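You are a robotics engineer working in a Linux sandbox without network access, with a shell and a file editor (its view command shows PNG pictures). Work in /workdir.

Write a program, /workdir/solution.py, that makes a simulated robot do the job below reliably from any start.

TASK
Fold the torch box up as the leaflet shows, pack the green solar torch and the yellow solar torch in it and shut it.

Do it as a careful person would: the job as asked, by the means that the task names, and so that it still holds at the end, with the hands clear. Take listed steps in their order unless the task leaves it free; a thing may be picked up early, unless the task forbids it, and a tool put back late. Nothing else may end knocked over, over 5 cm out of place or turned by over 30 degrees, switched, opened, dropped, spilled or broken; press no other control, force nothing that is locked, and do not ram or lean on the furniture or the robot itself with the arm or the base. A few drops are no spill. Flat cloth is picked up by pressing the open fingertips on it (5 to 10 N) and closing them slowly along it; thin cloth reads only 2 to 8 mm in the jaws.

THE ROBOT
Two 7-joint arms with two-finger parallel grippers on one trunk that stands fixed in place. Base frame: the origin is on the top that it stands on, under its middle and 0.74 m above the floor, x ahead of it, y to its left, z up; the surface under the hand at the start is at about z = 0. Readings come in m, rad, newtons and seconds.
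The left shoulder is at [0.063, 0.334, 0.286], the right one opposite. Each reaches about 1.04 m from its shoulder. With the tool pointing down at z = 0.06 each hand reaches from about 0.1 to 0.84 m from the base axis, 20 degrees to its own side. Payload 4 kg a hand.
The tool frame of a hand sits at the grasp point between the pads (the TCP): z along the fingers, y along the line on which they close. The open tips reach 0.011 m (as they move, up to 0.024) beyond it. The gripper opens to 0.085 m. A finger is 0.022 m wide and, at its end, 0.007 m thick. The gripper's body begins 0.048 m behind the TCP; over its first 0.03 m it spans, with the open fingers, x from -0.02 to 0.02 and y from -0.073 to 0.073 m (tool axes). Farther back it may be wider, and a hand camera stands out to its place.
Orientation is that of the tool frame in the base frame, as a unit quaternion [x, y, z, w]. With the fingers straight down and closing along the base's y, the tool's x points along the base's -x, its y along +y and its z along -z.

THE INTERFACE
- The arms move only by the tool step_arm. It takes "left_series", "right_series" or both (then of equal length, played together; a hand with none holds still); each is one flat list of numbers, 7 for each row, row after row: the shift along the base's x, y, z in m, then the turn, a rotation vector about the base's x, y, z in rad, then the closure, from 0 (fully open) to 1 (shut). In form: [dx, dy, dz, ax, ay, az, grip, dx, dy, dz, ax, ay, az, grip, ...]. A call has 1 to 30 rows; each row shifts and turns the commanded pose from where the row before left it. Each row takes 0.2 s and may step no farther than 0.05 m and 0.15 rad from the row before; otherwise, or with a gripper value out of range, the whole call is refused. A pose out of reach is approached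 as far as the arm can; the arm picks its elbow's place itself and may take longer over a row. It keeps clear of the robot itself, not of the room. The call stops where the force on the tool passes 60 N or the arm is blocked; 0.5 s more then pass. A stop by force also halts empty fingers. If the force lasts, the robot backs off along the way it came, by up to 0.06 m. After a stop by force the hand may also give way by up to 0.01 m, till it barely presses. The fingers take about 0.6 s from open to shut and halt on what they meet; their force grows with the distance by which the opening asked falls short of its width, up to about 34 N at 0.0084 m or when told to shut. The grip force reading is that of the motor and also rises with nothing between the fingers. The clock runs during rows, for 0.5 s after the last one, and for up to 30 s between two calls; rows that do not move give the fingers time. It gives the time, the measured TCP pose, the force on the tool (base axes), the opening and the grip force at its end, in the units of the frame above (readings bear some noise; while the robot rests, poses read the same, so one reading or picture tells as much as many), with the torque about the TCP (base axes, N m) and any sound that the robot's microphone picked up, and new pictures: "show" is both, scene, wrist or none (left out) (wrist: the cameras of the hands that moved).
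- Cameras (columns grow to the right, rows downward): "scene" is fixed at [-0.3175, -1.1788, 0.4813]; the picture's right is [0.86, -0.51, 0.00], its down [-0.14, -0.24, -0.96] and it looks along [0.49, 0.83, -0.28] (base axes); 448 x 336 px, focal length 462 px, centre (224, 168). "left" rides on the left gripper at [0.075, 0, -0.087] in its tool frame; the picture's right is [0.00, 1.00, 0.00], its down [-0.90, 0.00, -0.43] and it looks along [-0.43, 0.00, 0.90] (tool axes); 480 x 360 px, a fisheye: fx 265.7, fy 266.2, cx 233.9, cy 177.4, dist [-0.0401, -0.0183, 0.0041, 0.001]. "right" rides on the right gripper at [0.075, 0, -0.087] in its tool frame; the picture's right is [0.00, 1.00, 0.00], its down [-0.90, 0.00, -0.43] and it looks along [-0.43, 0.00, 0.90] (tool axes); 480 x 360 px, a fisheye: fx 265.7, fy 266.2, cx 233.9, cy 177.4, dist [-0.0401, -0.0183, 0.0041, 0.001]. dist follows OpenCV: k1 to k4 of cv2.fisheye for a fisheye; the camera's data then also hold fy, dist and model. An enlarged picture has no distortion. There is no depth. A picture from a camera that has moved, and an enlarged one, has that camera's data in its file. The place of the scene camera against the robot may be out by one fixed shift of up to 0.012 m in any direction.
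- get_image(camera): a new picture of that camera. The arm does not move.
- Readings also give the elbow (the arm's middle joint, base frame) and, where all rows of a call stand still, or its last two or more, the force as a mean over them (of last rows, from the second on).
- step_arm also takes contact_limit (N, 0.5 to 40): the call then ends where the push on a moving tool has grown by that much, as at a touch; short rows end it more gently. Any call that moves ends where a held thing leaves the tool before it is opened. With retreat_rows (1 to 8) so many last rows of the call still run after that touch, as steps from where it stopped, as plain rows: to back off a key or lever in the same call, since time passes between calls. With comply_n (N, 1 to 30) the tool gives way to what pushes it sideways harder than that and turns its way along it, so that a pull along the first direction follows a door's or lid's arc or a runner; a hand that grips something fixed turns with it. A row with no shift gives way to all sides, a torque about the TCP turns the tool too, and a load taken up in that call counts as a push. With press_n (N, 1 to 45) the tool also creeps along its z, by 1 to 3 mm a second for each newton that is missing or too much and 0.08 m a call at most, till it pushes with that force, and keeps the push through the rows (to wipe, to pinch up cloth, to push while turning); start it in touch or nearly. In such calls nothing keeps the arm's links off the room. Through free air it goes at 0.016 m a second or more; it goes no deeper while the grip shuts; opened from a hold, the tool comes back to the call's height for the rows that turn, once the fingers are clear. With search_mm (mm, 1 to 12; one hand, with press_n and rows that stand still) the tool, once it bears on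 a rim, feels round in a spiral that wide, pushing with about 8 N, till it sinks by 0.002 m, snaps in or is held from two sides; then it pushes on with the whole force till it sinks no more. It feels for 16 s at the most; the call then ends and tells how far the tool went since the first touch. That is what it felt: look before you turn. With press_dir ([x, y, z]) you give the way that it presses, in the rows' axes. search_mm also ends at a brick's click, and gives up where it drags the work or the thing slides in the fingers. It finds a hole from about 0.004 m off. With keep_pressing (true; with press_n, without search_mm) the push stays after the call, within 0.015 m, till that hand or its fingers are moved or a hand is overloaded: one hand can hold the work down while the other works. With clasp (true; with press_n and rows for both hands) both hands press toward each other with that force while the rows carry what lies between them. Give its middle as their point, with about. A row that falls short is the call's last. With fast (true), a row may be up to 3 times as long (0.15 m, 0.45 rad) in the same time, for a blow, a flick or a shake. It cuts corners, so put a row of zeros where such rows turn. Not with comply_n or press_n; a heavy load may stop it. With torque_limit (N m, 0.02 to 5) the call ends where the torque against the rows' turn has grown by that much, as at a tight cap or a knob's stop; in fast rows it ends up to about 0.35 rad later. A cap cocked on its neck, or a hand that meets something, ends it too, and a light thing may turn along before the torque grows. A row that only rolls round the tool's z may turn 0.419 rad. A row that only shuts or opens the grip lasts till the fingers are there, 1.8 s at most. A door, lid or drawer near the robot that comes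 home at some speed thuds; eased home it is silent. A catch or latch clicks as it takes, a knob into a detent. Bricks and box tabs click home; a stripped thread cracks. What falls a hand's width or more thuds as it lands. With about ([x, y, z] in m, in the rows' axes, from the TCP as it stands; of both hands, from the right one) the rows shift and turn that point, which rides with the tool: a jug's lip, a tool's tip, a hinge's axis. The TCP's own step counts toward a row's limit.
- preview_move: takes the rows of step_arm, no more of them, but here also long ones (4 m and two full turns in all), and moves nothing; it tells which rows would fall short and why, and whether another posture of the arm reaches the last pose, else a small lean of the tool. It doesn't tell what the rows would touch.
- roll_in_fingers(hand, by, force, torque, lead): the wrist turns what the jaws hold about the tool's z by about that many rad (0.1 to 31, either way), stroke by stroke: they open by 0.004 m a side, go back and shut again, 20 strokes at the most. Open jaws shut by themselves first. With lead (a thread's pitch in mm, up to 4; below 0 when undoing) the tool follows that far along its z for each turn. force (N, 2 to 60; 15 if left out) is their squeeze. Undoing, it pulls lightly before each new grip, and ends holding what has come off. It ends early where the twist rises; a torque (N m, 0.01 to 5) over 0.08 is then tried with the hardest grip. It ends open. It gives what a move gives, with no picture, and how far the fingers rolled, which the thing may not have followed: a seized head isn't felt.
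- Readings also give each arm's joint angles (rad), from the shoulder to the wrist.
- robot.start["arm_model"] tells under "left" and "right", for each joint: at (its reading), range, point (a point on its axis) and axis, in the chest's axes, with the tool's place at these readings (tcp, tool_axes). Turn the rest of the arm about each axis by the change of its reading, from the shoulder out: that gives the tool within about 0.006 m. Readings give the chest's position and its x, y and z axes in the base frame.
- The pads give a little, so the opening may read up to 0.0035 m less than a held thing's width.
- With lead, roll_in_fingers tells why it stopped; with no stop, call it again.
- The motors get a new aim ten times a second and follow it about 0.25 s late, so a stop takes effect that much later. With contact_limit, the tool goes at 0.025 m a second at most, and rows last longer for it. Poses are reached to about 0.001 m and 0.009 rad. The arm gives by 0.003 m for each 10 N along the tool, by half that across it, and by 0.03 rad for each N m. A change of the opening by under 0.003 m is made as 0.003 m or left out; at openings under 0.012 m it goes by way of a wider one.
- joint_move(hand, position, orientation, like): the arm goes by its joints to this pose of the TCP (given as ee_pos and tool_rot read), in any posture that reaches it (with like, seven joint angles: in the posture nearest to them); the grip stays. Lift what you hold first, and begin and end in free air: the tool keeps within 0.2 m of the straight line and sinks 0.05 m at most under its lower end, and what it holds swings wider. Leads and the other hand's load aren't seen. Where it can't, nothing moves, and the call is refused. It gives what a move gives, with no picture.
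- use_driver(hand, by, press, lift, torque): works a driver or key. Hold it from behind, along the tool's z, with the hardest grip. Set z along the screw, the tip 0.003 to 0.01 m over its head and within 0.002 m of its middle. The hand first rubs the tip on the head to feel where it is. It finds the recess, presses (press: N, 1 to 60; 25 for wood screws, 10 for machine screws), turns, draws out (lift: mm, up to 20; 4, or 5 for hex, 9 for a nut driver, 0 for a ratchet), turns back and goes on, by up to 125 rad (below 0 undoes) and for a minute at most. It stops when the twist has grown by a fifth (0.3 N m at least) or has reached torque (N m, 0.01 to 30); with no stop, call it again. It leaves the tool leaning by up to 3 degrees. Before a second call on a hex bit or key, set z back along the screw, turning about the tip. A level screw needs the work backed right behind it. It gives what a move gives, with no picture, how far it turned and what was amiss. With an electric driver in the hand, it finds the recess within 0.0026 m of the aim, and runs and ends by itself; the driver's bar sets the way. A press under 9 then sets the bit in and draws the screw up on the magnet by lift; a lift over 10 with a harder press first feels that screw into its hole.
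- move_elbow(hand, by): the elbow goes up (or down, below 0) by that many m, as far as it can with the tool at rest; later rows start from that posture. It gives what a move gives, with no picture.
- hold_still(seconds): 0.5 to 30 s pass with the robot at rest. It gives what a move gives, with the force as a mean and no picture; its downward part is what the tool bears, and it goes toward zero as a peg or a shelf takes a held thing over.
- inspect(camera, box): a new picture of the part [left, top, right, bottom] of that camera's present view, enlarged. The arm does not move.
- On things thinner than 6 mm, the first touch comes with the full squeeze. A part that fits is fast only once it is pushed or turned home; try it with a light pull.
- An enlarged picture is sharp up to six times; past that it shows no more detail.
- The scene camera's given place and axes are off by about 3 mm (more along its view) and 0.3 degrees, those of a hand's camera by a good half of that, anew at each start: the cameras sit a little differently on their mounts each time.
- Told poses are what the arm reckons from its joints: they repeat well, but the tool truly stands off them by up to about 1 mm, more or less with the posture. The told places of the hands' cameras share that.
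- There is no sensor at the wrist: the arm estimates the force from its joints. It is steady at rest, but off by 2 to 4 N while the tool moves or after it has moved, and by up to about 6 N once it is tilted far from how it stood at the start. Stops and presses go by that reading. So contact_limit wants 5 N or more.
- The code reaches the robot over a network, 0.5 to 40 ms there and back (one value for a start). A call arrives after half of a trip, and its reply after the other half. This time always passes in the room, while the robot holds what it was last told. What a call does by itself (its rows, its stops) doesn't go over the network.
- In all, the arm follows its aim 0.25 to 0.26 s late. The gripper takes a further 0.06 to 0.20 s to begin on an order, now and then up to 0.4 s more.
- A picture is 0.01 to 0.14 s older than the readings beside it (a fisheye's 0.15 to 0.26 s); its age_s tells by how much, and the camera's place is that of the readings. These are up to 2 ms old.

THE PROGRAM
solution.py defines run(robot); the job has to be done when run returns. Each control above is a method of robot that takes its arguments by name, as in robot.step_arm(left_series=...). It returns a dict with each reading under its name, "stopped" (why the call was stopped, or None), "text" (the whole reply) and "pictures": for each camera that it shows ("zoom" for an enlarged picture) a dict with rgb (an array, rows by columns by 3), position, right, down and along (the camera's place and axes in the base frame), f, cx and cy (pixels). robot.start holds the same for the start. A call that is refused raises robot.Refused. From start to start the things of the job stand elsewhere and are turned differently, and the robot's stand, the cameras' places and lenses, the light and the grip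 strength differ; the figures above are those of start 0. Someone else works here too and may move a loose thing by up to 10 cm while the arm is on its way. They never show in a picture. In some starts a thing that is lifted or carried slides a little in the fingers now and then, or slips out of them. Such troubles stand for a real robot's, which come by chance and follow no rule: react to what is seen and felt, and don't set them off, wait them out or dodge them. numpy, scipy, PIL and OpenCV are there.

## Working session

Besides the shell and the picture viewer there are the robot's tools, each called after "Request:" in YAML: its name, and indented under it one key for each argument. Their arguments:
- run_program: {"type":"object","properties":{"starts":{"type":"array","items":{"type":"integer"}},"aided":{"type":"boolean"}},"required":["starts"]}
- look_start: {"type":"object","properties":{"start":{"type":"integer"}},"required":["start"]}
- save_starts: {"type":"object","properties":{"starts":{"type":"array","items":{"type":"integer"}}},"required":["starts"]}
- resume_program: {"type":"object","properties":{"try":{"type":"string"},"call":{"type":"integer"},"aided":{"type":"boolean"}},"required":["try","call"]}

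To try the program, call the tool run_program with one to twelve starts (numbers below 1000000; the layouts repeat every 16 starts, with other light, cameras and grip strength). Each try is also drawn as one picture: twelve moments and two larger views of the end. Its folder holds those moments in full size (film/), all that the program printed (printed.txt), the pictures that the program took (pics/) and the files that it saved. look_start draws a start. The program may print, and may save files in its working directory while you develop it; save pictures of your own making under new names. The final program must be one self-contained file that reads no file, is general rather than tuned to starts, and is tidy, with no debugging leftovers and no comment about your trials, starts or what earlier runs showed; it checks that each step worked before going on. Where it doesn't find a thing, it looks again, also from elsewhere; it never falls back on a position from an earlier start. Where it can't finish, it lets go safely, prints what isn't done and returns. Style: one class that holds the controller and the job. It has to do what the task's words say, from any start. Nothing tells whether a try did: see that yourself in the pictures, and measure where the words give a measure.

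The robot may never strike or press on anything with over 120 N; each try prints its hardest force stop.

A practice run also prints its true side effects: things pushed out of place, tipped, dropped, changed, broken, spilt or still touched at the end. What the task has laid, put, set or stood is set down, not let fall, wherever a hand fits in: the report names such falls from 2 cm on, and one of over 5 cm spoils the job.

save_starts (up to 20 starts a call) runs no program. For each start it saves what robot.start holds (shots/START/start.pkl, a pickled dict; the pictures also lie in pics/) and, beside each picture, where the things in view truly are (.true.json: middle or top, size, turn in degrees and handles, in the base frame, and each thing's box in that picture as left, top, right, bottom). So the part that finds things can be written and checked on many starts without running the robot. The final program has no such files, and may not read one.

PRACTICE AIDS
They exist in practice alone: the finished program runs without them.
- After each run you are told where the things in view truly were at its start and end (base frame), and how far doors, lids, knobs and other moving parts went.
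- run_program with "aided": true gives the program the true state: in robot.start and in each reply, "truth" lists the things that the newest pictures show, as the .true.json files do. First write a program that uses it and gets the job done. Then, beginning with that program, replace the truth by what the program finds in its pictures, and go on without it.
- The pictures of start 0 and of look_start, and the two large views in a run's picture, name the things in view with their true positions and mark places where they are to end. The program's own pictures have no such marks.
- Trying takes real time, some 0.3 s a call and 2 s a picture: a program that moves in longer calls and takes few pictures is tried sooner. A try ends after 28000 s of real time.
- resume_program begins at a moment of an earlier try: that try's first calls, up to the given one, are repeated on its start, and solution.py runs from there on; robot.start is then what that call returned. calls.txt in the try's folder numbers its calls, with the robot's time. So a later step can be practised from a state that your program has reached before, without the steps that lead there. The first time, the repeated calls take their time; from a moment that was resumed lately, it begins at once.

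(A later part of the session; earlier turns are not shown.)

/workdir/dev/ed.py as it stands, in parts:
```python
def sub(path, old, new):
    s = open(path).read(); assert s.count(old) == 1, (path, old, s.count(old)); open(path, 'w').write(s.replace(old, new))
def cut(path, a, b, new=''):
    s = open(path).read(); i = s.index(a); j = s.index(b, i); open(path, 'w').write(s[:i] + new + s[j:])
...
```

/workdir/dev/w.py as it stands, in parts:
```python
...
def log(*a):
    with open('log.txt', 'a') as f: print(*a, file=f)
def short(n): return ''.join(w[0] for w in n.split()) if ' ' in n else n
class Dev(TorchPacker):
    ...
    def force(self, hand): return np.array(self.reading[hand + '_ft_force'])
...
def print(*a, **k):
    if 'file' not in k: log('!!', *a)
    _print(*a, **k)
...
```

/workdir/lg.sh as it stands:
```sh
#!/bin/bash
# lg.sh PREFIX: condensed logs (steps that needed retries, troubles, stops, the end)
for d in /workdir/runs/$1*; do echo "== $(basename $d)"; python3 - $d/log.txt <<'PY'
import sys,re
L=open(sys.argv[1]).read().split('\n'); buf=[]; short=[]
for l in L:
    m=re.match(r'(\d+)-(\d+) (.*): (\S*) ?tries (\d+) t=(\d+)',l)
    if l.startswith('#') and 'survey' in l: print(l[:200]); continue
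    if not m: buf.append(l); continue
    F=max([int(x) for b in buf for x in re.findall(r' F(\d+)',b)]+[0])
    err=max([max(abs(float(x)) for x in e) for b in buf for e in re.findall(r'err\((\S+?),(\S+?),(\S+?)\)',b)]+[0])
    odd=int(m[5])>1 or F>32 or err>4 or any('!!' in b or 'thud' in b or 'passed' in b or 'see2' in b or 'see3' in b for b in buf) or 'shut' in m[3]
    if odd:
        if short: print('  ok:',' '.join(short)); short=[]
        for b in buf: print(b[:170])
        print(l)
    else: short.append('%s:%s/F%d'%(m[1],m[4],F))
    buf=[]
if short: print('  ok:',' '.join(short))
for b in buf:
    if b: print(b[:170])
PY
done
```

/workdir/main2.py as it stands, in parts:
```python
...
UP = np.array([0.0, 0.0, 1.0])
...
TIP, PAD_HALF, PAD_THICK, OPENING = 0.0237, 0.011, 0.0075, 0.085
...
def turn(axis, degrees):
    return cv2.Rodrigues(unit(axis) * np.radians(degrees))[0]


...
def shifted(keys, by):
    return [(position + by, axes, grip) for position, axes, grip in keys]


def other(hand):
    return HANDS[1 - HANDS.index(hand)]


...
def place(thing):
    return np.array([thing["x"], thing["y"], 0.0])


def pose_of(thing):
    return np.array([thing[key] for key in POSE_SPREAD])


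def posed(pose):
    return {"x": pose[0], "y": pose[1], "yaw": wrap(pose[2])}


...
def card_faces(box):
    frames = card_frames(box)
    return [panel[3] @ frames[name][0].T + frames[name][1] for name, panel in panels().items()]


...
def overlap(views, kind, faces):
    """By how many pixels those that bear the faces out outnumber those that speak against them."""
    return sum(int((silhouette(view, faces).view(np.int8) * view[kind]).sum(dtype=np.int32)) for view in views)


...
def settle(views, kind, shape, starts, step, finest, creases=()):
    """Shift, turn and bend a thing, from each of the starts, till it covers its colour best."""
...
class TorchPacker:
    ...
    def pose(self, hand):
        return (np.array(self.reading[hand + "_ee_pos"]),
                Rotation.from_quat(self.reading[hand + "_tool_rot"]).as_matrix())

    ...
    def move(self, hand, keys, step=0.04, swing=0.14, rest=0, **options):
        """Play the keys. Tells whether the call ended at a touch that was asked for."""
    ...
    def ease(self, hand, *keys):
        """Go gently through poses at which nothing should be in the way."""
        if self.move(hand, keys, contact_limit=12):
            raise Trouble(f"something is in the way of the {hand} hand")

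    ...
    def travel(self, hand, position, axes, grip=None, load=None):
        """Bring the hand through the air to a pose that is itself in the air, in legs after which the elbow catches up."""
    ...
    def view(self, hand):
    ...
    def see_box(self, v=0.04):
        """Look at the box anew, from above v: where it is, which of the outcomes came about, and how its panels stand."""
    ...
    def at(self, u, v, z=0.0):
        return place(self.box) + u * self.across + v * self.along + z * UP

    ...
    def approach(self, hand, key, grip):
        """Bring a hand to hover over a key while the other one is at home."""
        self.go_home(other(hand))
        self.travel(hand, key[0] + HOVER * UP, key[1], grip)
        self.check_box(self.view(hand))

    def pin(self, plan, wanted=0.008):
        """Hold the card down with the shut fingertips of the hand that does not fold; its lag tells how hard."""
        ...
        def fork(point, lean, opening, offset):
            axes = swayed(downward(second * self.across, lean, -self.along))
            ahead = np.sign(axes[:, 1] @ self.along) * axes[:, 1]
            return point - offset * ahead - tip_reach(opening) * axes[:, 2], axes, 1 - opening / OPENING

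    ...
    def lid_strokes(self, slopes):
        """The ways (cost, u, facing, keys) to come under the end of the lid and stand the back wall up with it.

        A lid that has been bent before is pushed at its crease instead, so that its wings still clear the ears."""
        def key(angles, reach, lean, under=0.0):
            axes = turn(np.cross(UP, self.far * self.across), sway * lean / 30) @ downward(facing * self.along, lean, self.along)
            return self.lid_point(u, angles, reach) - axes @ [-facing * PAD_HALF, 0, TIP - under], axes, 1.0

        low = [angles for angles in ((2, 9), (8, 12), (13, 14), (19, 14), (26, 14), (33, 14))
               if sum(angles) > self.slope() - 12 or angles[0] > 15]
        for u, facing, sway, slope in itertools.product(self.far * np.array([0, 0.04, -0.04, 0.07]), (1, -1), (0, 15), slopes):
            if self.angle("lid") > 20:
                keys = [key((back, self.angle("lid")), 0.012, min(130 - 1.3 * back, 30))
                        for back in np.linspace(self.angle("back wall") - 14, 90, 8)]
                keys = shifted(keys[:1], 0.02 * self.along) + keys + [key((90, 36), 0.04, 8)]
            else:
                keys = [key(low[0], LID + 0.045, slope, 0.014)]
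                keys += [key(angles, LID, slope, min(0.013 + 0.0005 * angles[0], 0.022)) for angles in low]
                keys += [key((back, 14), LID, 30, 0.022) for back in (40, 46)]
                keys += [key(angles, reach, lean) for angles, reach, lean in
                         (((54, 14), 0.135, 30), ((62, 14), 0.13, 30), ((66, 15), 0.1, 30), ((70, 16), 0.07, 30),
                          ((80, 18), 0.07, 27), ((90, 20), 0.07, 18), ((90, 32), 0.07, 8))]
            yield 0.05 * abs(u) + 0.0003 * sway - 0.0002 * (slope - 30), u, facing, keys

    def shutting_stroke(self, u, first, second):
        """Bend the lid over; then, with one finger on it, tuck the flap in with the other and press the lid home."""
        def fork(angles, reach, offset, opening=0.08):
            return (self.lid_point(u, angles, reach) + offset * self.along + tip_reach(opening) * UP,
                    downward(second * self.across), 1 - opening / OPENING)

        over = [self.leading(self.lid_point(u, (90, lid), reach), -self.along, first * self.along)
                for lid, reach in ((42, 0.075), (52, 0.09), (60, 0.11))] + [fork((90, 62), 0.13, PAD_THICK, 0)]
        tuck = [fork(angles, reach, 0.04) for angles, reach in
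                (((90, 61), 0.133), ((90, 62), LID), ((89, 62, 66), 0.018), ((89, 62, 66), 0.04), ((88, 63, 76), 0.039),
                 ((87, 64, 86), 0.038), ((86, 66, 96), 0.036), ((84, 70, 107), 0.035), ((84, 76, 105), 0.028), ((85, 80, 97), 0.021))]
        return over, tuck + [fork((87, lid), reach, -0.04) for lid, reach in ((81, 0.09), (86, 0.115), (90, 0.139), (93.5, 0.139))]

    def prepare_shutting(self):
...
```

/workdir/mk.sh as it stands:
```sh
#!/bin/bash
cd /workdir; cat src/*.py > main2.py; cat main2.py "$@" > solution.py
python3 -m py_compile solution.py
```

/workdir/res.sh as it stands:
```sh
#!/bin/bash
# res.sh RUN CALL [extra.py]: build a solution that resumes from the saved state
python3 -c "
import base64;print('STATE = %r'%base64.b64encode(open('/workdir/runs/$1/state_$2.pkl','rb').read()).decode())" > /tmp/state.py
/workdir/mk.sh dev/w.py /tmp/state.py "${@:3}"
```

Request:
run_program:
  starts: [411,409]

```text
start 411: the program ran to its end; ended at 1366 s after 632 calls; force stops 0; side effects: none; picture: runs/132_start411/film.png
truly, at the start (base frame, m): torch box middle [0.215, -0.152, 0.001], turned 159.0 degrees; green solar torch middle [0.229, -0.552, 0.024], turned 100.0 degrees; torch box inside top [0.215, -0.153, 0.002], turned 159.0 degrees; yellow solar torch middle [0.178, 0.194, 0.024], turned 112.0 degrees; torch box left front ear middle [0.382, -0.1, 0.001], turned to -0.0 degrees (shut 90.0, open 0.0); solar lid middle [0.167, -0.95, 0.005], turned 90.0 degrees; mirror cone middle [0.037, -0.95, 0.009], turned 90.0 degrees; torch box left side middle [0.343, -0.202, 0.001], turned to 0.0 degrees (shut 90.0, open 0.0); torch box inner wall middle [0.283, 0.021, 0.001], turned to -0.0 degrees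 (shut 90.0, open 0.0); torch box wall top middle [0.27, -0.012, 0.001], turned to -0.0 degrees (shut 90.0, open 0.0); torch box front wall middle [0.257, -0.044, 0.001], turned to -0.0 degrees (shut 90.0, open 0.0); lantern globe middle [0.037, -1.07, 0.03], turned 90.0 degrees; torch box left back ear middle [0.303, -0.303, 0.001], turned to 0.0 degrees (shut 90.0, open 0.0)
truly, at the end (base frame, m): solar lid middle [0.167, -0.95, 0.005], turned 90.0 degrees; torch box wall top middle [0.248, 0.231, 0.067], turned to 86.8 degrees (shut 90.0, open 0.0); torch box inner wall middle [0.248, 0.228, 0.035], turned to 92.6 degrees (shut 90.0, open 0.0)
truly, parts that move: torch box left front ear turns from 90 (shut) to 0 (open) degrees: -0 at the start, -60.4 to 153.4 on the way, 89.6 at the end; torch box left side turns from 90 (shut) to 0 (open) degrees: 0 at the start, 0 to 158.3 on the way, 90.2 at the end; torch box inner wall turns from 90 (shut) to 0 (open) degrees: -0 at the start, -0.3 to 108.8 on the way, 92.6 at the end; torch box wall top turns from 90 (shut) to 0 (open) degrees: -0 at the start, -0.2 to 101.2 on the way, 86.8 at the end; torch box front wall turns from 90 (shut) to 0 (open) degrees: -0 at the start, -1.8 to 90.4 on the way, 89.6 at the end; torch box left back ear turns from 90 (shut) to 0 (open) degrees: 0 at the start, -60.3 to 152.2 on the way, 89.7 at the end; torch box left lid wing turns from 90 (shut) to 0 (open) degrees: 0 at the start, 0 to 158 on the way, 92.8 at the end; torch box lid flap turns from 90 (shut) to 0 (open) degrees: -0 at the start, -0 to 98.4 on the way, 87.6 at the end
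The box is folded, packed and shut.

start 409: the program ran to its end; ended at 1399 s after 654 calls; force stops 0; side effects: none; picture: runs/132_start409/film.png
truly, at the start (base frame, m): torch box middle [0.267, -0.111, 0.001], turned 180.0 degrees; green solar torch middle [0.152, -0.587, 0.024], turned 118.0 degrees; torch box inside top [0.267, -0.112, 0.002], turned 180.0 degrees; yellow solar torch middle [0.235, 0.121, 0.024], turned 108.0 degrees; torch box left side middle [0.403, -0.112, 0.001], turned to -0.0 degrees (shut 90.0, open 0.0); torch box left front ear middle [0.403, -0.003, 0.001], turned to -0.0 degrees (shut 90.0, open 0.0); mirror cone middle [0.037, -0.95, 0.009], turned 90.0 degrees; torch box front wall middle [0.267, 0.004, 0.001], turned to -0.0 degrees (shut 90.0, open 0.0); torch box wall top middle [0.267, 0.04, 0.001], turned to -0.0 degrees (shut 90.0, open 0.0); solar lid middle [0.167, -0.95, 0.005], turned 90.0 degrees; torch box left back ear middle [0.402, -0.221, 0.001], turned to -0.0 degrees (shut 90.0, open 0.0); torch box inner wall middle [0.268, 0.075, 0.001], turned to -0.0 degrees (shut 90.0, open 0.0); torch box back wall middle [0.266, -0.226, 0.001], turned to -0.0 degrees (shut 90.0, open 0.0); lantern globe middle [0.037, -1.07, 0.03], turned 90.0 degrees; torch box right side middle [0.13, -0.11, 0.001], turned to 0.0 degrees (shut 90.0, open 0.0); torch box right front ear middle [0.131, -0.001, 0.001], turned to 0.0 degrees (shut 90.0, open 0.0)
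truly, at the end (base frame, m): solar lid middle [0.167, -0.95, 0.005], turned 90.0 degrees; torch box wall top middle [0.246, 0.233, 0.067], turned to 87.1 degrees (shut 90.0, open 0.0); torch box front wall middle [0.246, 0.235, 0.034], turned to 89.6 degrees (shut 90.0, open 0.0); torch box inner wall middle [0.246, 0.23, 0.035], turned to 92.3 degrees (shut 90.0, open 0.0); torch box lid flap middle [0.246, 0.226, 0.036], turned to 87.5 degrees (shut 90.0, open 0.0)
truly, parts that move: torch box left side turns from 90 (shut) to 0 (open) degrees: -0 at the start, -0 to 157.7 on the way, 90.4 at the end; torch box left front ear turns from 90 (shut) to 0 (open) degrees: -0 at the start, -58.1 to 153.1 on the way, 89.6 at the end; torch box front wall turns from 90 (shut) to 0 (open) degrees: -0 at the start, -0 to 90.4 on the way, 89.6 at the end; torch box wall top turns from 90 (shut) to 0 (open) degrees: -0 at the start, -0.1 to 100.6 on the way, 87.1 at the end; torch box left back ear turns from 90 (shut) to 0 (open) degrees: -0 at the start, -58.1 to 152.7 on the way, 89.6 at the end; torch box inner wall turns from 90 (shut) to 0 (open) degrees: -0 at the start, -0.3 to 106.5 on the way, 92.3 at the end; torch box back wall turns from 90 (shut) to 0 (open) degrees: -0 at the start, -0.8 to 90.4 on the way, 88.2 at the end; torch box right side turns from 90 (shut) to 0 (open) degrees: 0 at the start, 0 to 158.3 on the way, 89.9 at the end
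The box is folded, packed and shut.
```

```bash
cd /workdir; ./lg.sh 132 | grep -v -e survey -e twist; cat > solution.py <<'E'
import numpy as np
from PIL import Image
def run(robot):
    r = robot.start
    print({k: r[k] for k in r if 'ee_pos' in k or 'force' in k or 'tool_rot' in k or 'width' in k})
    for c in ('scene', 'left', 'right'):
        r = robot.get_image(camera=c)
        for t in r.get('truth', []):
            if 'torch' in t['name']: print(c, t['name'], t.get('centre'), t.get('yaw'), t.get('now'), t.get('tilt'))
    robot.inspect(camera='scene', box=[70, 120, 260, 262])
E
```

```text
== 132_start409
  ok: 6:/F0 45:r30/F20 110:l24/F18 149:r30/F10 181:l21/F9 241:l30/F11 281:r30/F8 315:l25/F24 360:r30/F5 387:r30/F12 424:r30/F15 460:l26/F20 525:l19/F5 578:/F4
  #648 see1 (0.247,0.154,-178.9) bw=87/None lid=90/None flap=88/None ag 0.989 st 0.000 F4
609-648 shut the lid: l23 tries 1 t=1385
!! The box is folded, packed and shut.
== 132_start411
  ok: 6:/F0 45:r30/F17 87:l17/F22 120:r30/F6 164:l13/F9 200:l30/F10 240:r23/F9 275:l25/F21 316:r30/F3 343:r30/F13 376:r30/F18 408:l25/F25 500:l24/F4 556:/F4
  #626 see1 (0.248,0.150,180.5) bw=90/None lid=89/None flap=88/None rs=92/None ag 0.998 st 0.000 F5
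587-626 shut the lid: l24 tries 1 t=1353
!! The box is folded, packed and shut.
```

Request:
resume_program:
  try: "runs/131_start411"
  call: 612
  aided: true

```text
start 411: the program ran to its end; ended at 1275 s after 4 calls; force stops 0; side effects: twin box lid is still touched; picture: runs/133_start411/film.png
truly, at the start (base frame, m): torch box middle [0.215, -0.152, 0.001], turned 159.0 degrees; green solar torch middle [0.229, -0.552, 0.024], turned 100.0 degrees; torch box inside top [0.215, -0.153, 0.002], turned 159.0 degrees; yellow solar torch middle [0.178, 0.194, 0.024], turned 112.0 degrees; torch box left front ear middle [0.382, -0.1, 0.001], turned to -0.0 degrees (shut 90.0, open 0.0); solar lid middle [0.167, -0.95, 0.005], turned 90.0 degrees; mirror cone middle [0.037, -0.95, 0.009], turned 90.0 degrees; torch box left side middle [0.343, -0.202, 0.001], turned to 0.0 degrees (shut 90.0, open 0.0); torch box inner wall middle [0.283, 0.021, 0.001], turned to -0.0 degrees (shut 90.0, open 0.0); torch box wall top middle [0.27, -0.012, 0.001], turned to -0.0 degrees (shut 90.0, open 0.0); torch box front wall middle [0.257, -0.044, 0.001], turned to -0.0 degrees (shut 90.0, open 0.0); lantern globe middle [0.037, -1.07, 0.03], turned 90.0 degrees; torch box left back ear middle [0.303, -0.303, 0.001], turned to 0.0 degrees (shut 90.0, open 0.0)
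truly, at the end (base frame, m): torch box middle [0.238, 0.188, 0.001], turned -165.0 degrees; green solar torch middle [0.235, 0.208, 0.026], turned 104.0 degrees; torch box left lid wing middle [0.335, 0.207, 0.11], turned to 92.6 degrees (shut 90.0, open 0.0); torch box lid middle [0.245, 0.16, 0.125], turned to 42.2 degrees (shut 90.0, open 0.0); torch box lid flap middle [0.225, 0.239, 0.178], turned to 56.0 degrees (shut 90.0, open 0.0); torch box left side middle [0.338, 0.214, 0.034], turned to 90.4 degrees (shut 90.0, open 0.0); torch box back wall middle [0.259, 0.109, 0.034], turned to 90.4 degrees (shut 90.0, open 0.0); torch box wall top middle [0.218, 0.266, 0.067], turned to 86.7 degrees (shut 90.0, open 0.0); torch box right lid wing middle [0.144, 0.156, 0.11], turned to 92.1 degrees (shut 90.0, open 0.0); torch box inner wall middle [0.219, 0.263, 0.035], turned to 92.7 degrees (shut 90.0, open 0.0); torch box front wall middle [0.217, 0.268, 0.034], turned to 89.6 degrees (shut 90.0, open 0.0); torch box right side middle [0.138, 0.162, 0.034], turned to 89.9 degrees (shut 90.0, open 0.0); solar lid middle [0.167, -0.95, 0.005], turned 90.0 degrees
truly, parts that move: torch box left front ear turns from 90 (shut) to 0 (open) degrees: -0 at the start, -58.2 to 153.7 on the way, 89.6 at the end; torch box left side turns from 90 (shut) to 0 (open) degrees: 0 at the start, 0 to 157.7 on the way, 90.4 at the end; torch box inner wall turns from 90 (shut) to 0 (open) degrees: -0 at the start, -0.4 to 108.3 on the way, 92.7 at the end; torch box wall top turns from 90 (shut) to 0 (open) degrees: -0 at the start, -0.2 to 100.7 on the way, 86.7 at the end; torch box front wall turns from 90 (shut) to 0 (open) degrees: -0 at the start, -2 to 90.4 on the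 way, 89.6 at the end; torch box left back ear turns from 90 (shut) to 0 (open) degrees: 0 at the start, -58.1 to 152.6 on the way, 90 at the end; torch box left lid wing turns from 90 (shut) to 0 (open) degrees: 0 at the start, 0 to 156.9 on the way, 92.6 at the end; torch box lid flap turns from 90 (shut) to 0 (open) degrees: -0 at the start, -0 to 98.4 on the way, 56 at the end
e
scene yellow solar torch [0.247, 0.147, 0.026] -75.0 None 85
scene torch box left lid wing [0.335, 0.207, 0.11] None 92.6 None
scene torch box lid [0.245, 0.16, 0.125] None 42.2 None
scene torch box lid flap [0.225, 0.239, 0.178] None 56.0 None
scene torch box left back ear [0.33, 0.13, 0.034] None 90.0 None
scene torch box left side [0.338, 0.214, 0.034] None 90.4 None
scene torch box back wall [0.259, 0.109, 0.034] None 90.4 None
scene torch box wall top [0.218, 0.266, 0.067] None 86.7 None
scene torch box left front ear [0.289, 0.284, 0.034] None 89.6 None
scene torch box right lid wing [0.144, 0.156, 0.11] None 92.1 None
scene torch box inner wall [0.219, 0.263, 0.035] None 92.7 None
scene torch box front wall [0.217, 0.268, 0.034] None 89.6 None
scene torch box right side [0.138, 0.162, 0.034] None 89.9 None
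left torch box [0.238, 0.188, 0.001] -165.0 None 0
left green solar torch [0.235, 0.208, 0.026] 104.0 None 85
left torch box left lid wing [0.335, 0.207, 0.11] None 92.6 None
left torch box lid [0.245, 0.16, 0.125] None 42.2 None
left torch box lid flap [0.225, 0.239, 0.178] None 56.0 None
left torch box left back ear [0.33, 0.13, 0.034] None 90.0 None
left torch box left side [0.338, 0.214, 0.034] None 90.4 None
left torch box back wall [0.259, 0.109, 0.034] None 90.4 None
left torch box wall top [0.218, 0.266, 0.067] None 86.7 None
left torch box left front ear [0.289, 0.284, 0.034] None 89.6 None
left torch box right lid wing [0.144, 0.156, 0.11] None 92.1 None
left torch box inner wall [0.219, 0.263, 0.035] None 92.7 None
left torch box front wall [0.217, 0.268, 0.034] None 89.6 None
left torch box right side [0.138, 0.162, 0.034] None 89.9 None
left torch box right front ear [0.146, 0.247, 0.034] None 89.6 None
right torch box [0.238, 0.188, 0.001] -165.0 None 0
right green solar torch [0.235, 0.208, 0.026] 104.0 None 85
right torch box left lid wing [0.335, 0.207, 0.11] None 92.6 None
right torch box lid [0.245, 0.16, 0.125] None 42.2 None
right torch box lid flap [0.225, 0.239, 0.178] None 56.0 None
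right torch box left side [0.338, 0.214, 0.034] None 90.4 None
right torch box back wall [0.259, 0.109, 0.034] None 90.4 None
right torch box wall top [0.218, 0.266, 0.067] None 86.7 None
right torch box right lid wing [0.144, 0.156, 0.11] None 92.1 None
right torch box inner wall [0.219, 0.263, 0.035] None 92.7 None
right torch box front wall [0.217, 0.268, 0.034] None 89.6 None
right torch box right side [0.138, 0.162, 0.034] None 89.9 None
```

```bash
cd /workdir; ls runs/132_start411/*.pkl; cat > /tmp/e.py <<'E'
def truth(self):
    T = {}
    for c in ('scene',):
        r = self.robot.get_image(camera=c)
        T.update({t['name'].replace('torch box ', '').replace('lid ', ''): t for t in r.get('truth', [])})
    b = T.get('torch box') or {}
    return '%s %s ' % (b.get('centre') or ('bw', T.get('back wall', {}).get('centre')), b.get('yaw')) + ' '.join('%s=%s' % (short(k), T[k]['now']) for k in ('back wall', 'lid', 'flap', 'left wing', 'right wing', 'left back ear', 'right back ear', 'left side', 'right side') if k in T)
def shut_lid(self):
    self.see_box()
    plan = self.prepare_shutting()
    hand, (over, tuck) = plan.hand, plan.stroke
    log(hand, [((k[0] - place(self.box)) @ turn(UP, self.box['yaw'])).round(3) for k in over[:1]], over[0][1], self.packed)
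    self.approach(hand, over[0], 1.0)
    self.ease(hand, over[0])
    log(truth(self))
    for i, key in enumerate(over):
        self.move(hand, [key], step=0.012, swing=0.1)
        if i > 4: log(i, truth(self), self.force(hand), 1000 * (self.aim[hand][0] - self.pose(hand)[0]))
    raise SystemExit
Dev.shut_lid = shut_lid
_run = run
def run(robot):
    try: _run(robot)
    except SystemExit: pass
E
./res.sh 132_start411 587 /tmp/e.py
```

```text
runs/132_start411/state_120.pkl
runs/132_start411/state_164.pkl
runs/132_start411/state_200.pkl
runs/132_start411/state_240.pkl
runs/132_start411/state_275.pkl
runs/132_start411/state_316.pkl
runs/132_start411/state_343.pkl
runs/132_start411/state_376.pkl
runs/132_start411/state_408.pkl
runs/132_start411/state_45.pkl
runs/132_start411/state_500.pkl
runs/132_start411/state_556.pkl
runs/132_start411/state_587.pkl
runs/132_start411/state_6.pkl
runs/132_start411/state_87.pkl
```

Request:
resume_program:
  try: "runs/131_start411"
  call: 596
  aided: true

```text
start 411: the program ran to its end; ended at 1294 s after 53 calls; force stops 0; side effects: twin box lid is still touched; picture: runs/134_start411/film.png
truly, at the start (base frame, m): torch box middle [0.215, -0.152, 0.001], turned 159.0 degrees; green solar torch middle [0.229, -0.552, 0.024], turned 100.0 degrees; torch box inside top [0.215, -0.153, 0.002], turned 159.0 degrees; yellow solar torch middle [0.178, 0.194, 0.024], turned 112.0 degrees; torch box left front ear middle [0.382, -0.1, 0.001], turned to -0.0 degrees (shut 90.0, open 0.0); solar lid middle [0.167, -0.95, 0.005], turned 90.0 degrees; mirror cone middle [0.037, -0.95, 0.009], turned 90.0 degrees; torch box left side middle [0.343, -0.202, 0.001], turned to 0.0 degrees (shut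 90.0, open 0.0); torch box inner wall middle [0.283, 0.021, 0.001], turned to -0.0 degrees (shut 90.0, open 0.0); torch box wall top middle [0.27, -0.012, 0.001], turned to -0.0 degrees (shut 90.0, open 0.0); torch box front wall middle [0.257, -0.044, 0.001], turned to -0.0 degrees (shut 90.0, open 0.0); lantern globe middle [0.037, -1.07, 0.03], turned 90.0 degrees; torch box left back ear middle [0.303, -0.303, 0.001], turned to 0.0 degrees (shut 90.0, open 0.0)
truly, at the end (base frame, m): torch box left lid wing middle [0.343, 0.162, 0.088], turned to 92.6 degrees (shut 90.0, open 0.0); torch box lid middle [0.245, 0.139, 0.107], turned to 58.7 degrees (shut 90.0, open 0.0); torch box lid flap middle [0.24, 0.233, 0.136], turned to 56.0 degrees (shut 90.0, open 0.0); torch box inner wall middle [0.24, 0.231, 0.035], turned to 92.7 degrees (shut 90.0, open 0.0); torch box back wall middle [0.249, 0.072, 0.034], turned to 90.4 degrees (shut 90.0, open 0.0); torch box right lid wing middle [0.145, 0.15, 0.088], turned to 92.1 degrees (shut 90.0, open 0.0); torch box right side middle [0.141, 0.148, 0.034], turned to 89.9 degrees (shut 90.0, open 0.0); solar lid middle [0.167, -0.95, 0.005], turned 90.0 degrees
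truly, parts that move: torch box left front ear turns from 90 (shut) to 0 (open) degrees: -0 at the start, -58.2 to 153.7 on the way, 89.6 at the end; torch box left side turns from 90 (shut) to 0 (open) degrees: 0 at the start, 0 to 157.7 on the way, 90.4 at the end; torch box inner wall turns from 90 (shut) to 0 (open) degrees: -0 at the start, -0.4 to 108.3 on the way, 92.7 at the end; torch box wall top turns from 90 (shut) to 0 (open) degrees: -0 at the start, -0.2 to 100.7 on the way, 86.7 at the end; torch box front wall turns from 90 (shut) to 0 (open) degrees: -0 at the start, -2 to 90.4 on the way, 89.6 at the end; torch box left back ear turns from 90 (shut) to 0 (open) degrees: 0 at the start, -58.1 to 152.6 on the way, 90 at the end; torch box left lid wing turns from 90 (shut) to 0 (open) degrees: 0 at the start, 0 to 156.9 on the way, 92.6 at the end; torch box lid flap turns from 90 (shut) to 0 (open) degrees: -0 at the start, -0 to 98.4 on the way, 56 at the end
```

```bash
cd /workdir; cat runs/134_start411/log.txt
```

```text
  #590 see1 (0.244,0.149,180.0) err(-0.0,2.1,0.0) tilt 0 fw=91/90 wt=90/87 iw=90/93 bw=25/27 lid=0/-2 rs=91/90 rw=93/92 rbe=87/89 ls=92/90 lw=93/93 lfe=87/90 lbe=87/89 ag 0.975 st 0.000 F3
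left [array([-0.07 ,  0.351,  0.084])] [[ 0.    -1.    -0.   ]
 [-0.951 -0.     0.309]
 [-0.309  0.    -0.951]] [(np.float64(-0.020458082344270916), np.float64(-0.41447711139920784)), (np.float64(0.04203195197475769), np.float64(-178.37133157577944))]
[0.244, 0.147, 0.001] -180.0 bw=27.2 lid=-1.5 flap=56.2 lw=92.6 rw=92.1 lbe=88.6 rbe=89.3 ls=90.4 rs=89.9
5 [0.244, 0.147, 0.001] -180.0 bw=44.1 lid=-0.4 flap=56.1 lw=92.6 rw=92.1 lbe=88.6 rbe=89.3 ls=90.4 rs=89.9 [-1.2  1.1 -3.2] [ 0.42  -0.003 -0.696]
6 [0.244, 0.147, 0.001] -180.0 bw=50.0 lid=0.5 flap=56.1 lw=92.6 rw=92.1 lbe=88.6 rbe=89.3 ls=90.4 rs=89.9 [-2.4  0.1 -3.4] [ 0.811  0.315 -0.076]
7 [0.244, 0.147, 0.001] -180.0 bw=55.4 lid=1.2 flap=56.1 lw=92.6 rw=92.1 lbe=88.6 rbe=89.3 ls=90.4 rs=89.9 [-2.3  0.7 -1.8] [1.002 0.751 0.215]
8 [0.244, 0.147, 0.001] -180.0 bw=62.7 lid=1.9 flap=56.1 lw=92.6 rw=92.1 lbe=88.7 rbe=89.3 ls=90.4 rs=89.9 [-4.1 -0.1 -3. ] [ 0.69  -0.128  0.315]
9 [0.244, 0.147, 0.001] -180.0 bw=69.9 lid=2.8 flap=56.1 lw=92.6 rw=92.1 lbe=88.9 rbe=89.3 ls=90.4 rs=89.9 [-3.2 -0.7 -2.4] [1.278 0.76  0.096]
10 [0.244, 0.147, 0.001] -180.0 bw=73.8 lid=3.3 flap=56.1 lw=92.6 rw=92.1 lbe=89.1 rbe=89.3 ls=90.4 rs=89.9 [-3.9 -0.5 -1.9] [ 0.268  0.289 -0.169]
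11 [0.244, 0.147, 0.001] -180.0 bw=77.4 lid=3.3 flap=56.1 lw=92.6 rw=92.1 lbe=89.2 rbe=89.3 ls=90.4 rs=89.9 [-3.5  0.9 -0.3] [0.661 0.511 0.104]
12 [0.244, 0.147, 0.001] -180.0 bw=88.3 lid=3.7 flap=56.1 lw=92.6 rw=92.1 lbe=89.6 rbe=89.5 ls=90.4 rs=89.9 [-2.  -0.3 -2.9] [ 1.048  0.372 -0.022]
13 [0.244, 0.152, 0.001] -178.0 bw=90.4 lid=14.1 flap=56.0 lw=92.6 rw=92.1 lbe=90.0 rbe=90.0 ls=90.4 rs=89.9 [-2.7  0.  -3.1] [ 0.734  0.458 -0.339]
14 [0.244, 0.153, 0.001] -177.0 bw=90.4 lid=24.9 flap=56.0 lw=92.6 rw=92.1 lbe=90.0 rbe=90.0 ls=90.4 rs=89.9 [-1.7 -1.6 -2.1] [ 0.326  0.796 -0.568]
15 [0.245, 0.154, 0.001] -177.0 bw=90.4 lid=35.5 flap=56.0 lw=92.6 rw=92.1 lbe=90.0 rbe=90.0 ls=90.4 rs=89.9 [ 0.3 -1.1 -0.3] [ 0.618  0.883 -0.195]
16 [0.245, 0.154, 0.001] -177.0 bw=90.4 lid=47.6 flap=56.0 lw=92.6 rw=92.1 lbe=90.0 rbe=90.0 ls=90.4 rs=89.9 [-0.9 -1.7 -1.1] [ 0.808  0.546 -0.402]
17 [0.245, 0.154, 0.001] -177.0 bw=90.4 lid=56.9 flap=56.0 lw=92.6 rw=92.1 lbe=90.0 rbe=90.0 ls=90.4 rs=89.9 [ 0.6  1.6 -0.9] [ 0.997  0.304 -0.334]
18 [0.245, 0.154, 0.001] -177.0 bw=90.4 lid=58.6 flap=56.0 lw=92.6 rw=92.1 lbe=90.0 rbe=90.0 ls=90.4 rs=89.9 [-0.7  0.1 -2. ] [ 0.486  1.255 -0.422]
587-625 shut the lid: l24 tries 1 t=1294
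```

```bash
cd /workdir; grep -n "def has_moved" -A16 src/a_head.py; grep -n "def strays" -A14 src/a_head.py; grep -n "def agreement" -A12 src/a_head.py; grep -n "def card_faces" -B2 -A12 src/a_head.py;  grep -n "def panels" -A32 src/a_head.py; grep -n "^HAND " -A14 src/a_head.py; cat dev/ed.py
```

```text
403:def has_moved(view, box):
404-    """Whether a view shows the box clearly elsewhere."""
405-    seen = settle([view], "card", card_faces, [box], 0.032, 0.004)
406-    gain = overlap([view], "card", card_faces(seen)) - overlap([view], "card", card_faces(box))
407-    return gain > 3000 and grid_steps(pose_of(seen)[None], pose_of(box)).max() > 0.35
408-
409-
410-def remounted(view, change):
411-    """The view with its camera shifted and turned a little, in the camera's own axes."""
412-    return {**view, "position": view["position"] + view["axes"] @ change[:3],
413-            "axes": view["axes"] @ cv2.Rodrigues(np.array(change[3:], float))[0]}
414-
415-
416-def edge_offsets(view, faces, reach):
417-    """Along the model's outline: which rim points lie on it, its normals, and how far out the card's edge shows."""
418-    points = project(view, np.vstack(faces))
419-    ahead = project(view, np.vstack([np.roll(face, -1, axis=0) for face in faces]))
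353:def strays(views, faces):
354-    """The number of pixels of card that hang together with the faces but lie well outside them."""
355-    count = 0
356-    for view in views:
357-        model = silhouette(view, faces)
358-        labels = cv2.connectedComponents(filtered(view["card"] > 0, cv2.MORPH_OPEN, 5).astype(np.uint8))[1]
359-        count += (np.isin(labels, labels[(model > 0) & (labels > 0)]) & ~filtered(model, cv2.MORPH_DILATE, 9)).sum()
360-    return count
361-
362-
363-def settle(views, kind, shape, starts, step, finest, creases=()):
364-    """Shift, turn and bend a thing, from each of the starts, till it covers its colour best."""
365-    best = None
366-    for thing in starts:
367-        score, size = overlap(views, kind, shape(thing)), step
347:def agreement(views, kind, faces):
348-    """The share of the telling pixels that bear the faces out, and the number of those that do."""
349-    seen = np.concatenate([view[kind][silhouette(view, faces) > 0] for view in views])
350-    return (seen > 0).sum() / max((seen != 0).sum(), 1), (seen > 0).sum()
351-
352-
353-def strays(views, faces):
354-    """The number of pixels of card that hang together with the faces but lie well outside them."""
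355-    count = 0
356-    for view in views:
357-        model = silhouette(view, faces)
358-        labels = cv2.connectedComponents(filtered(view["card"] > 0, cv2.MORPH_OPEN, 5).astype(np.uint8))[1]
359-        count += (np.isin(labels, labels[(model > 0) & (labels > 0)]) & ~filtered(model, cv2.MORPH_DILATE, 9)).sum()
208-
209-
210:def card_faces(box):
211-    frames = card_frames(box)
212-    return [panel[3] @ frames[name][0].T + frames[name][1] for name, panel in panels().items()]
213-
214-
215-def torch_frame(torch):
216-    """The turn and shift that take a torch to where it lies; it has a tilt if one of its ends rests on something."""
217-    tilt = torch.get("tilt", 0.0)
218-    return turn(UP, torch["yaw"]) @ turn([0, -1, 0], tilt), place(torch) + TORCH[-1][0] * abs(np.sin(np.radians(tilt))) * UP
219-
220-
221-def torch_faces(torch):
222-    (axes, origin), around = torch_frame(torch), np.radians(np.arange(0, 360, 30))
149:def panels():
150-    """For each panel of the blank: its parent, a point of their crease, the crease's axis and its rim."""
151-    def mirrored(*half):
152-        return [*half, *((-u, v) for u, v in reversed(half))]
153-
154-    side = ((103.7, -80), (169.5, -80), (169.5, 80), (103.7, 80))
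155-    ear = ((105, 80), (168.5, 80), (168.5, 120), (158.5, 139.5), (105, 139.5))
156-    wing = ((100, 153), (112, 155.5), (123, 163), (136, 178), (148, 196), (159, 217), (159, 277), (100, 300))
157-    table = {"floor": (None, (0, -1), mirrored((103.7, 82), (103.7, -82))),
158-             "front wall": ("floor", (0, -1), mirrored((103.5, -82), (103.5, -148))),
159-             "wall top": ("front wall", (0, -1), mirrored((102, -148), (102, -153))),
160-             "inner wall": ("wall top", (0, -1), mirrored((101, -153), (98, -217))),
161-             "back wall": (None, (0, 1), mirrored((103.5, 82), (103.5, 148))),
162-             "lid": ("back wall", (0, 1), mirrored((100, 148), (100, 305))),
163-             "flap": ("lid", (0, 1), mirrored((95.5, 305), (84, 363)))}
164-    for s, name in SIDES.items():
165-        table[f"{name} side"] = ("floor", (s, 0), [(s * u, v) for u, v in side])
166-        table[f"{name} wing"] = ("lid", (s, 0), [(s * u, v) for u, v in wing])
167-        for e, end in ENDS.items():
168-            table[f"{name} {end} ear"] = (f"{name} side", (0, e), [(s * u, e * v) for u, v in ear])
169-    return {name: (parent, np.r_[outline[0], 0] / 1000, np.array([way[1], -way[0], 0.0]),
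170-                   rim([(u / 1000, v / 1000, 0) for u, v in outline]))
171-            for name, (parent, way, outline) in table.items()}
172-
173-
174-def place(thing):
175-    return np.array([thing["x"], thing["y"], 0.0])
176-
177-
178-def pose_of(thing):
179-    return np.array([thing[key] for key in POSE_SPREAD])
180-
181-
40:HAND = np.array([[0.08, 0, 0, -0.1, 0, 0.028], [0.055, 0.025, 0, -0.172, 0, 0.025], [0.055, -0.025, 0, -0.172, 0, 0.025],
41-                 [0, 0, 0, -0.055, 0, 0.022], [0, 0, 0, -0.09, 0, 0.04], [0, 0, 0, -0.125, 0, 0.041]]
42-                + [[0, side * y, side * spread, z, closing, radius] for side in (1, -1) for y, spread, z, closing, radius in
43-                   ((0.002, 0.5, 0.0, 0.012, 0.012), (0.003, 0.5, -0.017, 0.012, 0.013), (0.015, 0.5, -0.036, 0.01, 0.018),
44-                    (0.031, 0.3, -0.058, 0.014, 0.02), (0.046, 0.075, -0.08, 0.018, 0.02))])
45-ARM_BALLS = 20
46-# What the balls of upper arm and forearm grow by toward the other arm, since the elbow picks its own place.
47-BERTH = np.outer(np.interp(range(ARM_BALLS + len(HAND)), (0, 4, 9, 16), (0.005, 0.03, 0.03, 0)), [0, 0, 0, 1])
48-
49-# Where the left hand looks from (the right one from opposite): x, y and the heading of its camera.
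50-NEAR_STATIONS = ((0.3, 0.55, 0), (0.28, 0.52, 90), (0.3, 0.13, 0), (0.26, 0.08, -90), (0.24, 0.1, 180))
51-FAR_STATIONS = ((0.45, 0.3, 0), (0.14, 0.62, 90), (-0.12, 0.58, 90), (-0.22, 0.42, 180))
52-# Where the box is best worked on: x, and how far from the robot's middle the way that its lid points.
53-TRAY_STATION, LID_STATION = (0.27, 0.06), (0.245, -0.145)
54-HOVER, LIFT, SCANT, AMPLE = 0.07, 0.09, 0.004, 0.03
def sub(path, old, new):
    s = open(path).read(); assert s.count(old) == 1, (path, old, s.count(old)); open(path, 'w').write(s.replace(old, new))
def cut(path, a, b, new=''):
    s = open(path).read(); i = s.index(a); j = s.index(b, i); open(path, 'w').write(s[:i] + new + s[j:])
A, B, C, D, E = (f'/workdir/src/{n}.py' for n in ('a_head', 'b_motion', 'c_look', 'd_plan', 'e_steps'))
```

```bash
cd /workdir; PYTHONPATH=dev python3 - <<'E'
from ed import *
sub(E, '''keys = shifted(keys[:1], 0.02 * self.along) + keys + [key((90, 36), 0.04, 8)]''',
 '''keys = shifted(keys[:1], 0.02 * self.along) + keys + [key((90, 36), 0.04, 8), key((90, 42), 0.075, 0)]''')
cut(E, '''                keys += [key(angles, reach, lean) for angles, reach, lean in
                         (((54, 14)''', '''            yield 0.05 * abs(u) + 0.0003 * sway''',
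'''                keys += [key(angles, 0.13, lean) for angles, lean in
                         (((54, 14), 30), ((62, 14), 30), ((72, 14), 30), ((82, 14), 27), ((90, 16), 18), ((90, 28), 8), ((90, 40), 0))]
''')
sub(E, '''                for lid, reach in ((42, 0.075), (52, 0.09), (60, 0.11))] + [fork((90, 62), 0.13, PAD_THICK, 0)]''',
'''                for lid, reach in ((52, 0.115), (60, 0.12))] + [fork((90, 62), 0.13, PAD_THICK, 0)]''')
E
cat > /tmp/e.py <<'E'
def truth(self):
    T = {}
    for c in ('scene',):
        r = self.robot.get_image(camera=c)
        T.update({t['name'].replace('torch box ', '').replace('lid ', ''): t for t in r.get('truth', [])})
    b = T.get('torch box') or {}
    return '%s %s ' % (b.get('centre') or ('bw', T.get('back wall', {}).get('centre')), b.get('yaw')) + ' '.join('%s=%s' % (short(k), T[k]['now']) for k in ('back wall', 'lid', 'flap') if k in T)
def probe(self, view):
    out = []
    for du, dv, a in ((0, 0, 0), (0, .006, 0), (0, .012, 0), (0, .02, 0), (0, .04, 0), (0, 0, 4), (0, .01, 4), (0, .01, -4), (0, .02, 8), (0, .04, 15)):
        box = {**self.box, **posed(self.at(du, dv) + [0, 0, self.box['yaw'] + a])}
        seen = settle([view], "card", card_faces, [box], 0.032, 0.004)
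        gain = overlap([view], "card", card_faces(seen)) - overlap([view], "card", card_faces(box))
        out.append('%s:%d%s' % ((dv, a), gain, (pose_of(seen) - pose_of(self.box)).round(3)))
    log('  ', ' '.join(out))
def shut_lid(self):
    self.see_box()
    plan = self.prepare_shutting()
    hand, (over, tuck) = plan.hand, plan.stroke
    log(hand, [((k[0] - place(self.box)) @ turn(UP, self.box['yaw'])).round(3) for k in over[:1]])
    self.approach(hand, over[0], 1.0)
    self.ease(hand, over[0])
    log(truth(self))
    for i, key in enumerate(over):
        self.move(hand, [key], step=0.012, swing=0.1)
        if i > 7: log(i, truth(self))
    self.box.update({"back wall": 90, "lid": 59})
    probe(self, self.view(hand))
    self.travel(other(hand), plan.pin[0] + 0.015 * self.along, *plan.pin[1:])
    probe(self, self.view(other(hand)))
    raise SystemExit
Dev.shut_lid = shut_lid
_run = run
def run(robot):
    try: _run(robot)
    except SystemExit: pass
E
./res.sh 132_start411 587 /tmp/e.py
```

```text
(no output)
```

Request:
resume_program:
  try: "runs/131_start411"
  call: 596
  aided: true

```text
start 411: the program ran to its end; ended at 1308 s after 58 calls; force stops 0; side effects: twin box lid is still touched; picture: runs/135_start411/film.png
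truly, at the start (base frame, m): torch box middle [0.215, -0.152, 0.001], turned 159.0 degrees; green solar torch middle [0.229, -0.552, 0.024], turned 100.0 degrees; torch box inside top [0.215, -0.153, 0.002], turned 159.0 degrees; yellow solar torch middle [0.178, 0.194, 0.024], turned 112.0 degrees; torch box left front ear middle [0.382, -0.1, 0.001], turned to -0.0 degrees (shut 90.0, open 0.0); solar lid middle [0.167, -0.95, 0.005], turned 90.0 degrees; mirror cone middle [0.037, -0.95, 0.009], turned 90.0 degrees; torch box left side middle [0.343, -0.202, 0.001], turned to 0.0 degrees (shut 90.0, open 0.0); torch box inner wall middle [0.283, 0.021, 0.001], turned to -0.0 degrees (shut 90.0, open 0.0); torch box wall top middle [0.27, -0.012, 0.001], turned to -0.0 degrees (shut 90.0, open 0.0); torch box front wall middle [0.257, -0.044, 0.001], turned to -0.0 degrees (shut 90.0, open 0.0); lantern globe middle [0.037, -1.07, 0.03], turned 90.0 degrees; torch box left back ear middle [0.303, -0.303, 0.001], turned to 0.0 degrees (shut 90.0, open 0.0)
truly, at the end (base frame, m): torch box middle [0.244, 0.147, 0.001], turned -180.0 degrees; torch box back wall middle [0.245, 0.065, 0.034], turned to 90.4 degrees (shut 90.0, open 0.0); torch box left lid wing middle [0.343, 0.15, 0.084], turned to 92.6 degrees (shut 90.0, open 0.0); torch box lid flap middle [0.244, 0.229, 0.129], turned to 55.8 degrees (shut 90.0, open 0.0); torch box lid middle [0.244, 0.134, 0.104], turned to 61.2 degrees (shut 90.0, open 0.0); torch box wall top middle [0.244, 0.227, 0.067], turned to 86.7 degrees (shut 90.0, open 0.0); torch box left side middle [0.348, 0.147, 0.034], turned to 90.4 degrees (shut 90.0, open 0.0); torch box inner wall middle [0.244, 0.224, 0.035],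 turned to 92.7 degrees (shut 90.0, open 0.0); torch box front wall middle [0.244, 0.229, 0.034], turned to 89.6 degrees (shut 90.0, open 0.0); torch box right side middle [0.141, 0.147, 0.034], turned to 89.9 degrees (shut 90.0, open 0.0); torch box right lid wing middle [0.145, 0.15, 0.084], turned to 92.1 degrees (shut 90.0, open 0.0)
truly, parts that move: torch box left front ear turns from 90 (shut) to 0 (open) degrees: -0 at the start, -0 to -0 on the way, -0 at the end; torch box left side turns from 90 (shut) to 0 (open) degrees: 0 at the start, 0 to 90.4 on the way, 90.4 at the end; torch box inner wall turns from 90 (shut) to 0 (open) degrees: -0 at the start, -0 to 92.7 on the way, 92.7 at the end; torch box wall top turns from 90 (shut) to 0 (open) degrees: -0 at the start, -0 to 86.7 on the way, 86.7 at the end; torch box front wall turns from 90 (shut) to 0 (open) degrees: -0 at the start, -0 to 89.6 on the way, 89.6 at the end; torch box left back ear turns from 90 (shut) to 0 (open) degrees: 0 at the start, 0 to 90 on the way, 90 at the end; torch box left lid wing turns from 90 (shut) to 0 (open) degrees: 92.6 at the start, 92.6 to 92.6 on the way, 92.6 at the end; torch box right back ear turns from 90 (shut) to 0 (open) degrees: 89.3 at the start, 89.3 to 90 on the way, 90 at the end
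```

```bash
cd /workdir; cat runs/135_start411/log.txt; python3 - <<'E'
from PIL import Image
import glob
fs=[f for f in sorted(glob.glob('runs/135_start411/pics/*.png')) if 'scene' not in f][-2:]
W=Image.new('RGB',(960,360))
for i,f in enumerate(fs): W.paste(Image.open(f),(480*i,0))
W.save('a.png')
E
```

```text
  #590 see1 (0.244,0.149,180.0) err(0.3,1.9,0.0) tilt 0 fw=91/90 wt=90/87 iw=90/93 bw=25/27 lid=0/-2 flap=55/56 rs=91/90 rw=92/92 rbe=87/89 ls=92/90 lw=93/93 lbe=87/89 ag 0.978 st 0.000 F2
left [array([-0.07 ,  0.351,  0.084])]
[0.244, 0.147, 0.001] -180.0 bw=27.2 lid=-1.5 flap=56.2
8 [0.244, 0.147, 0.001] -180.0 bw=62.6 lid=1.9 flap=56.1
9 [0.244, 0.147, 0.001] -180.0 bw=69.9 lid=2.7 flap=56.1
10 [0.244, 0.147, 0.001] -180.0 bw=79.2 lid=3.9 flap=56.1
11 [0.244, 0.147, 0.001] -180.0 bw=88.4 lid=5.2 flap=56.1
12 [0.244, 0.147, 0.001] -180.0 bw=90.4 lid=16.0 flap=56.1
13 [0.244, 0.147, 0.001] -180.0 bw=90.4 lid=28.1 flap=56.0
14 [0.244, 0.147, 0.001] -180.0 bw=90.4 lid=40.1 flap=55.9
15 [0.244, 0.147, 0.001] -180.0 bw=90.4 lid=52.0 flap=55.8
16 [0.244, 0.147, 0.001] -180.0 bw=90.4 lid=60.1 flap=55.8
17 [0.244, 0.147, 0.001] -180.0 bw=90.4 lid=61.2 flap=55.8
   (0, 0):506[ 0.   0.  -1.6] (0.006, 0):609[ 0.    -0.002 -1.6  ] (0.012, 0):2554[-0.   0.  -1.6] (0.02, 0):5145[ 0.  -0.  -1.6] (0.04, 0):12073[ 0.   0.  -1.6] (0, 4):2247[ 0.   0.  -2.4] (0.01, 4):1937[-0.001 -0.002 -0.8  ] (0.01, -4):2683[ 0.001 -0.002 -2.4  ] (0.02, 8):5240[-0.002 -0.    -1.6  ] (0.04, 15):12442[-0.001 -0.001 -1.   ]
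   (0, 0):0[   0.    0. -360.] (0.006, 0):1638[  -0.036    0.001 -360.   ] (0.012, 0):3586[ 0.001 -0.003 -3.2  ] (0.02, 0):6522[ 0.004 -0.002 -3.2  ] (0.04, 0):14742[  -0.019   -0.001 -360.   ] (0, 4):1449[-0.032 -0.    -0.8  ] (0.01, 4):4072[-0.019 -0.003 -2.4  ] (0.01, -4):1492[-0.015 -0.004 -4.   ] (0.02, 8):9879[   0.001   -0.001 -360.   ] (0.04, 15):19162[  -0.002    0.001 -359.4  ]
587-634 shut the lid: l23 tries 1 t=1308
```

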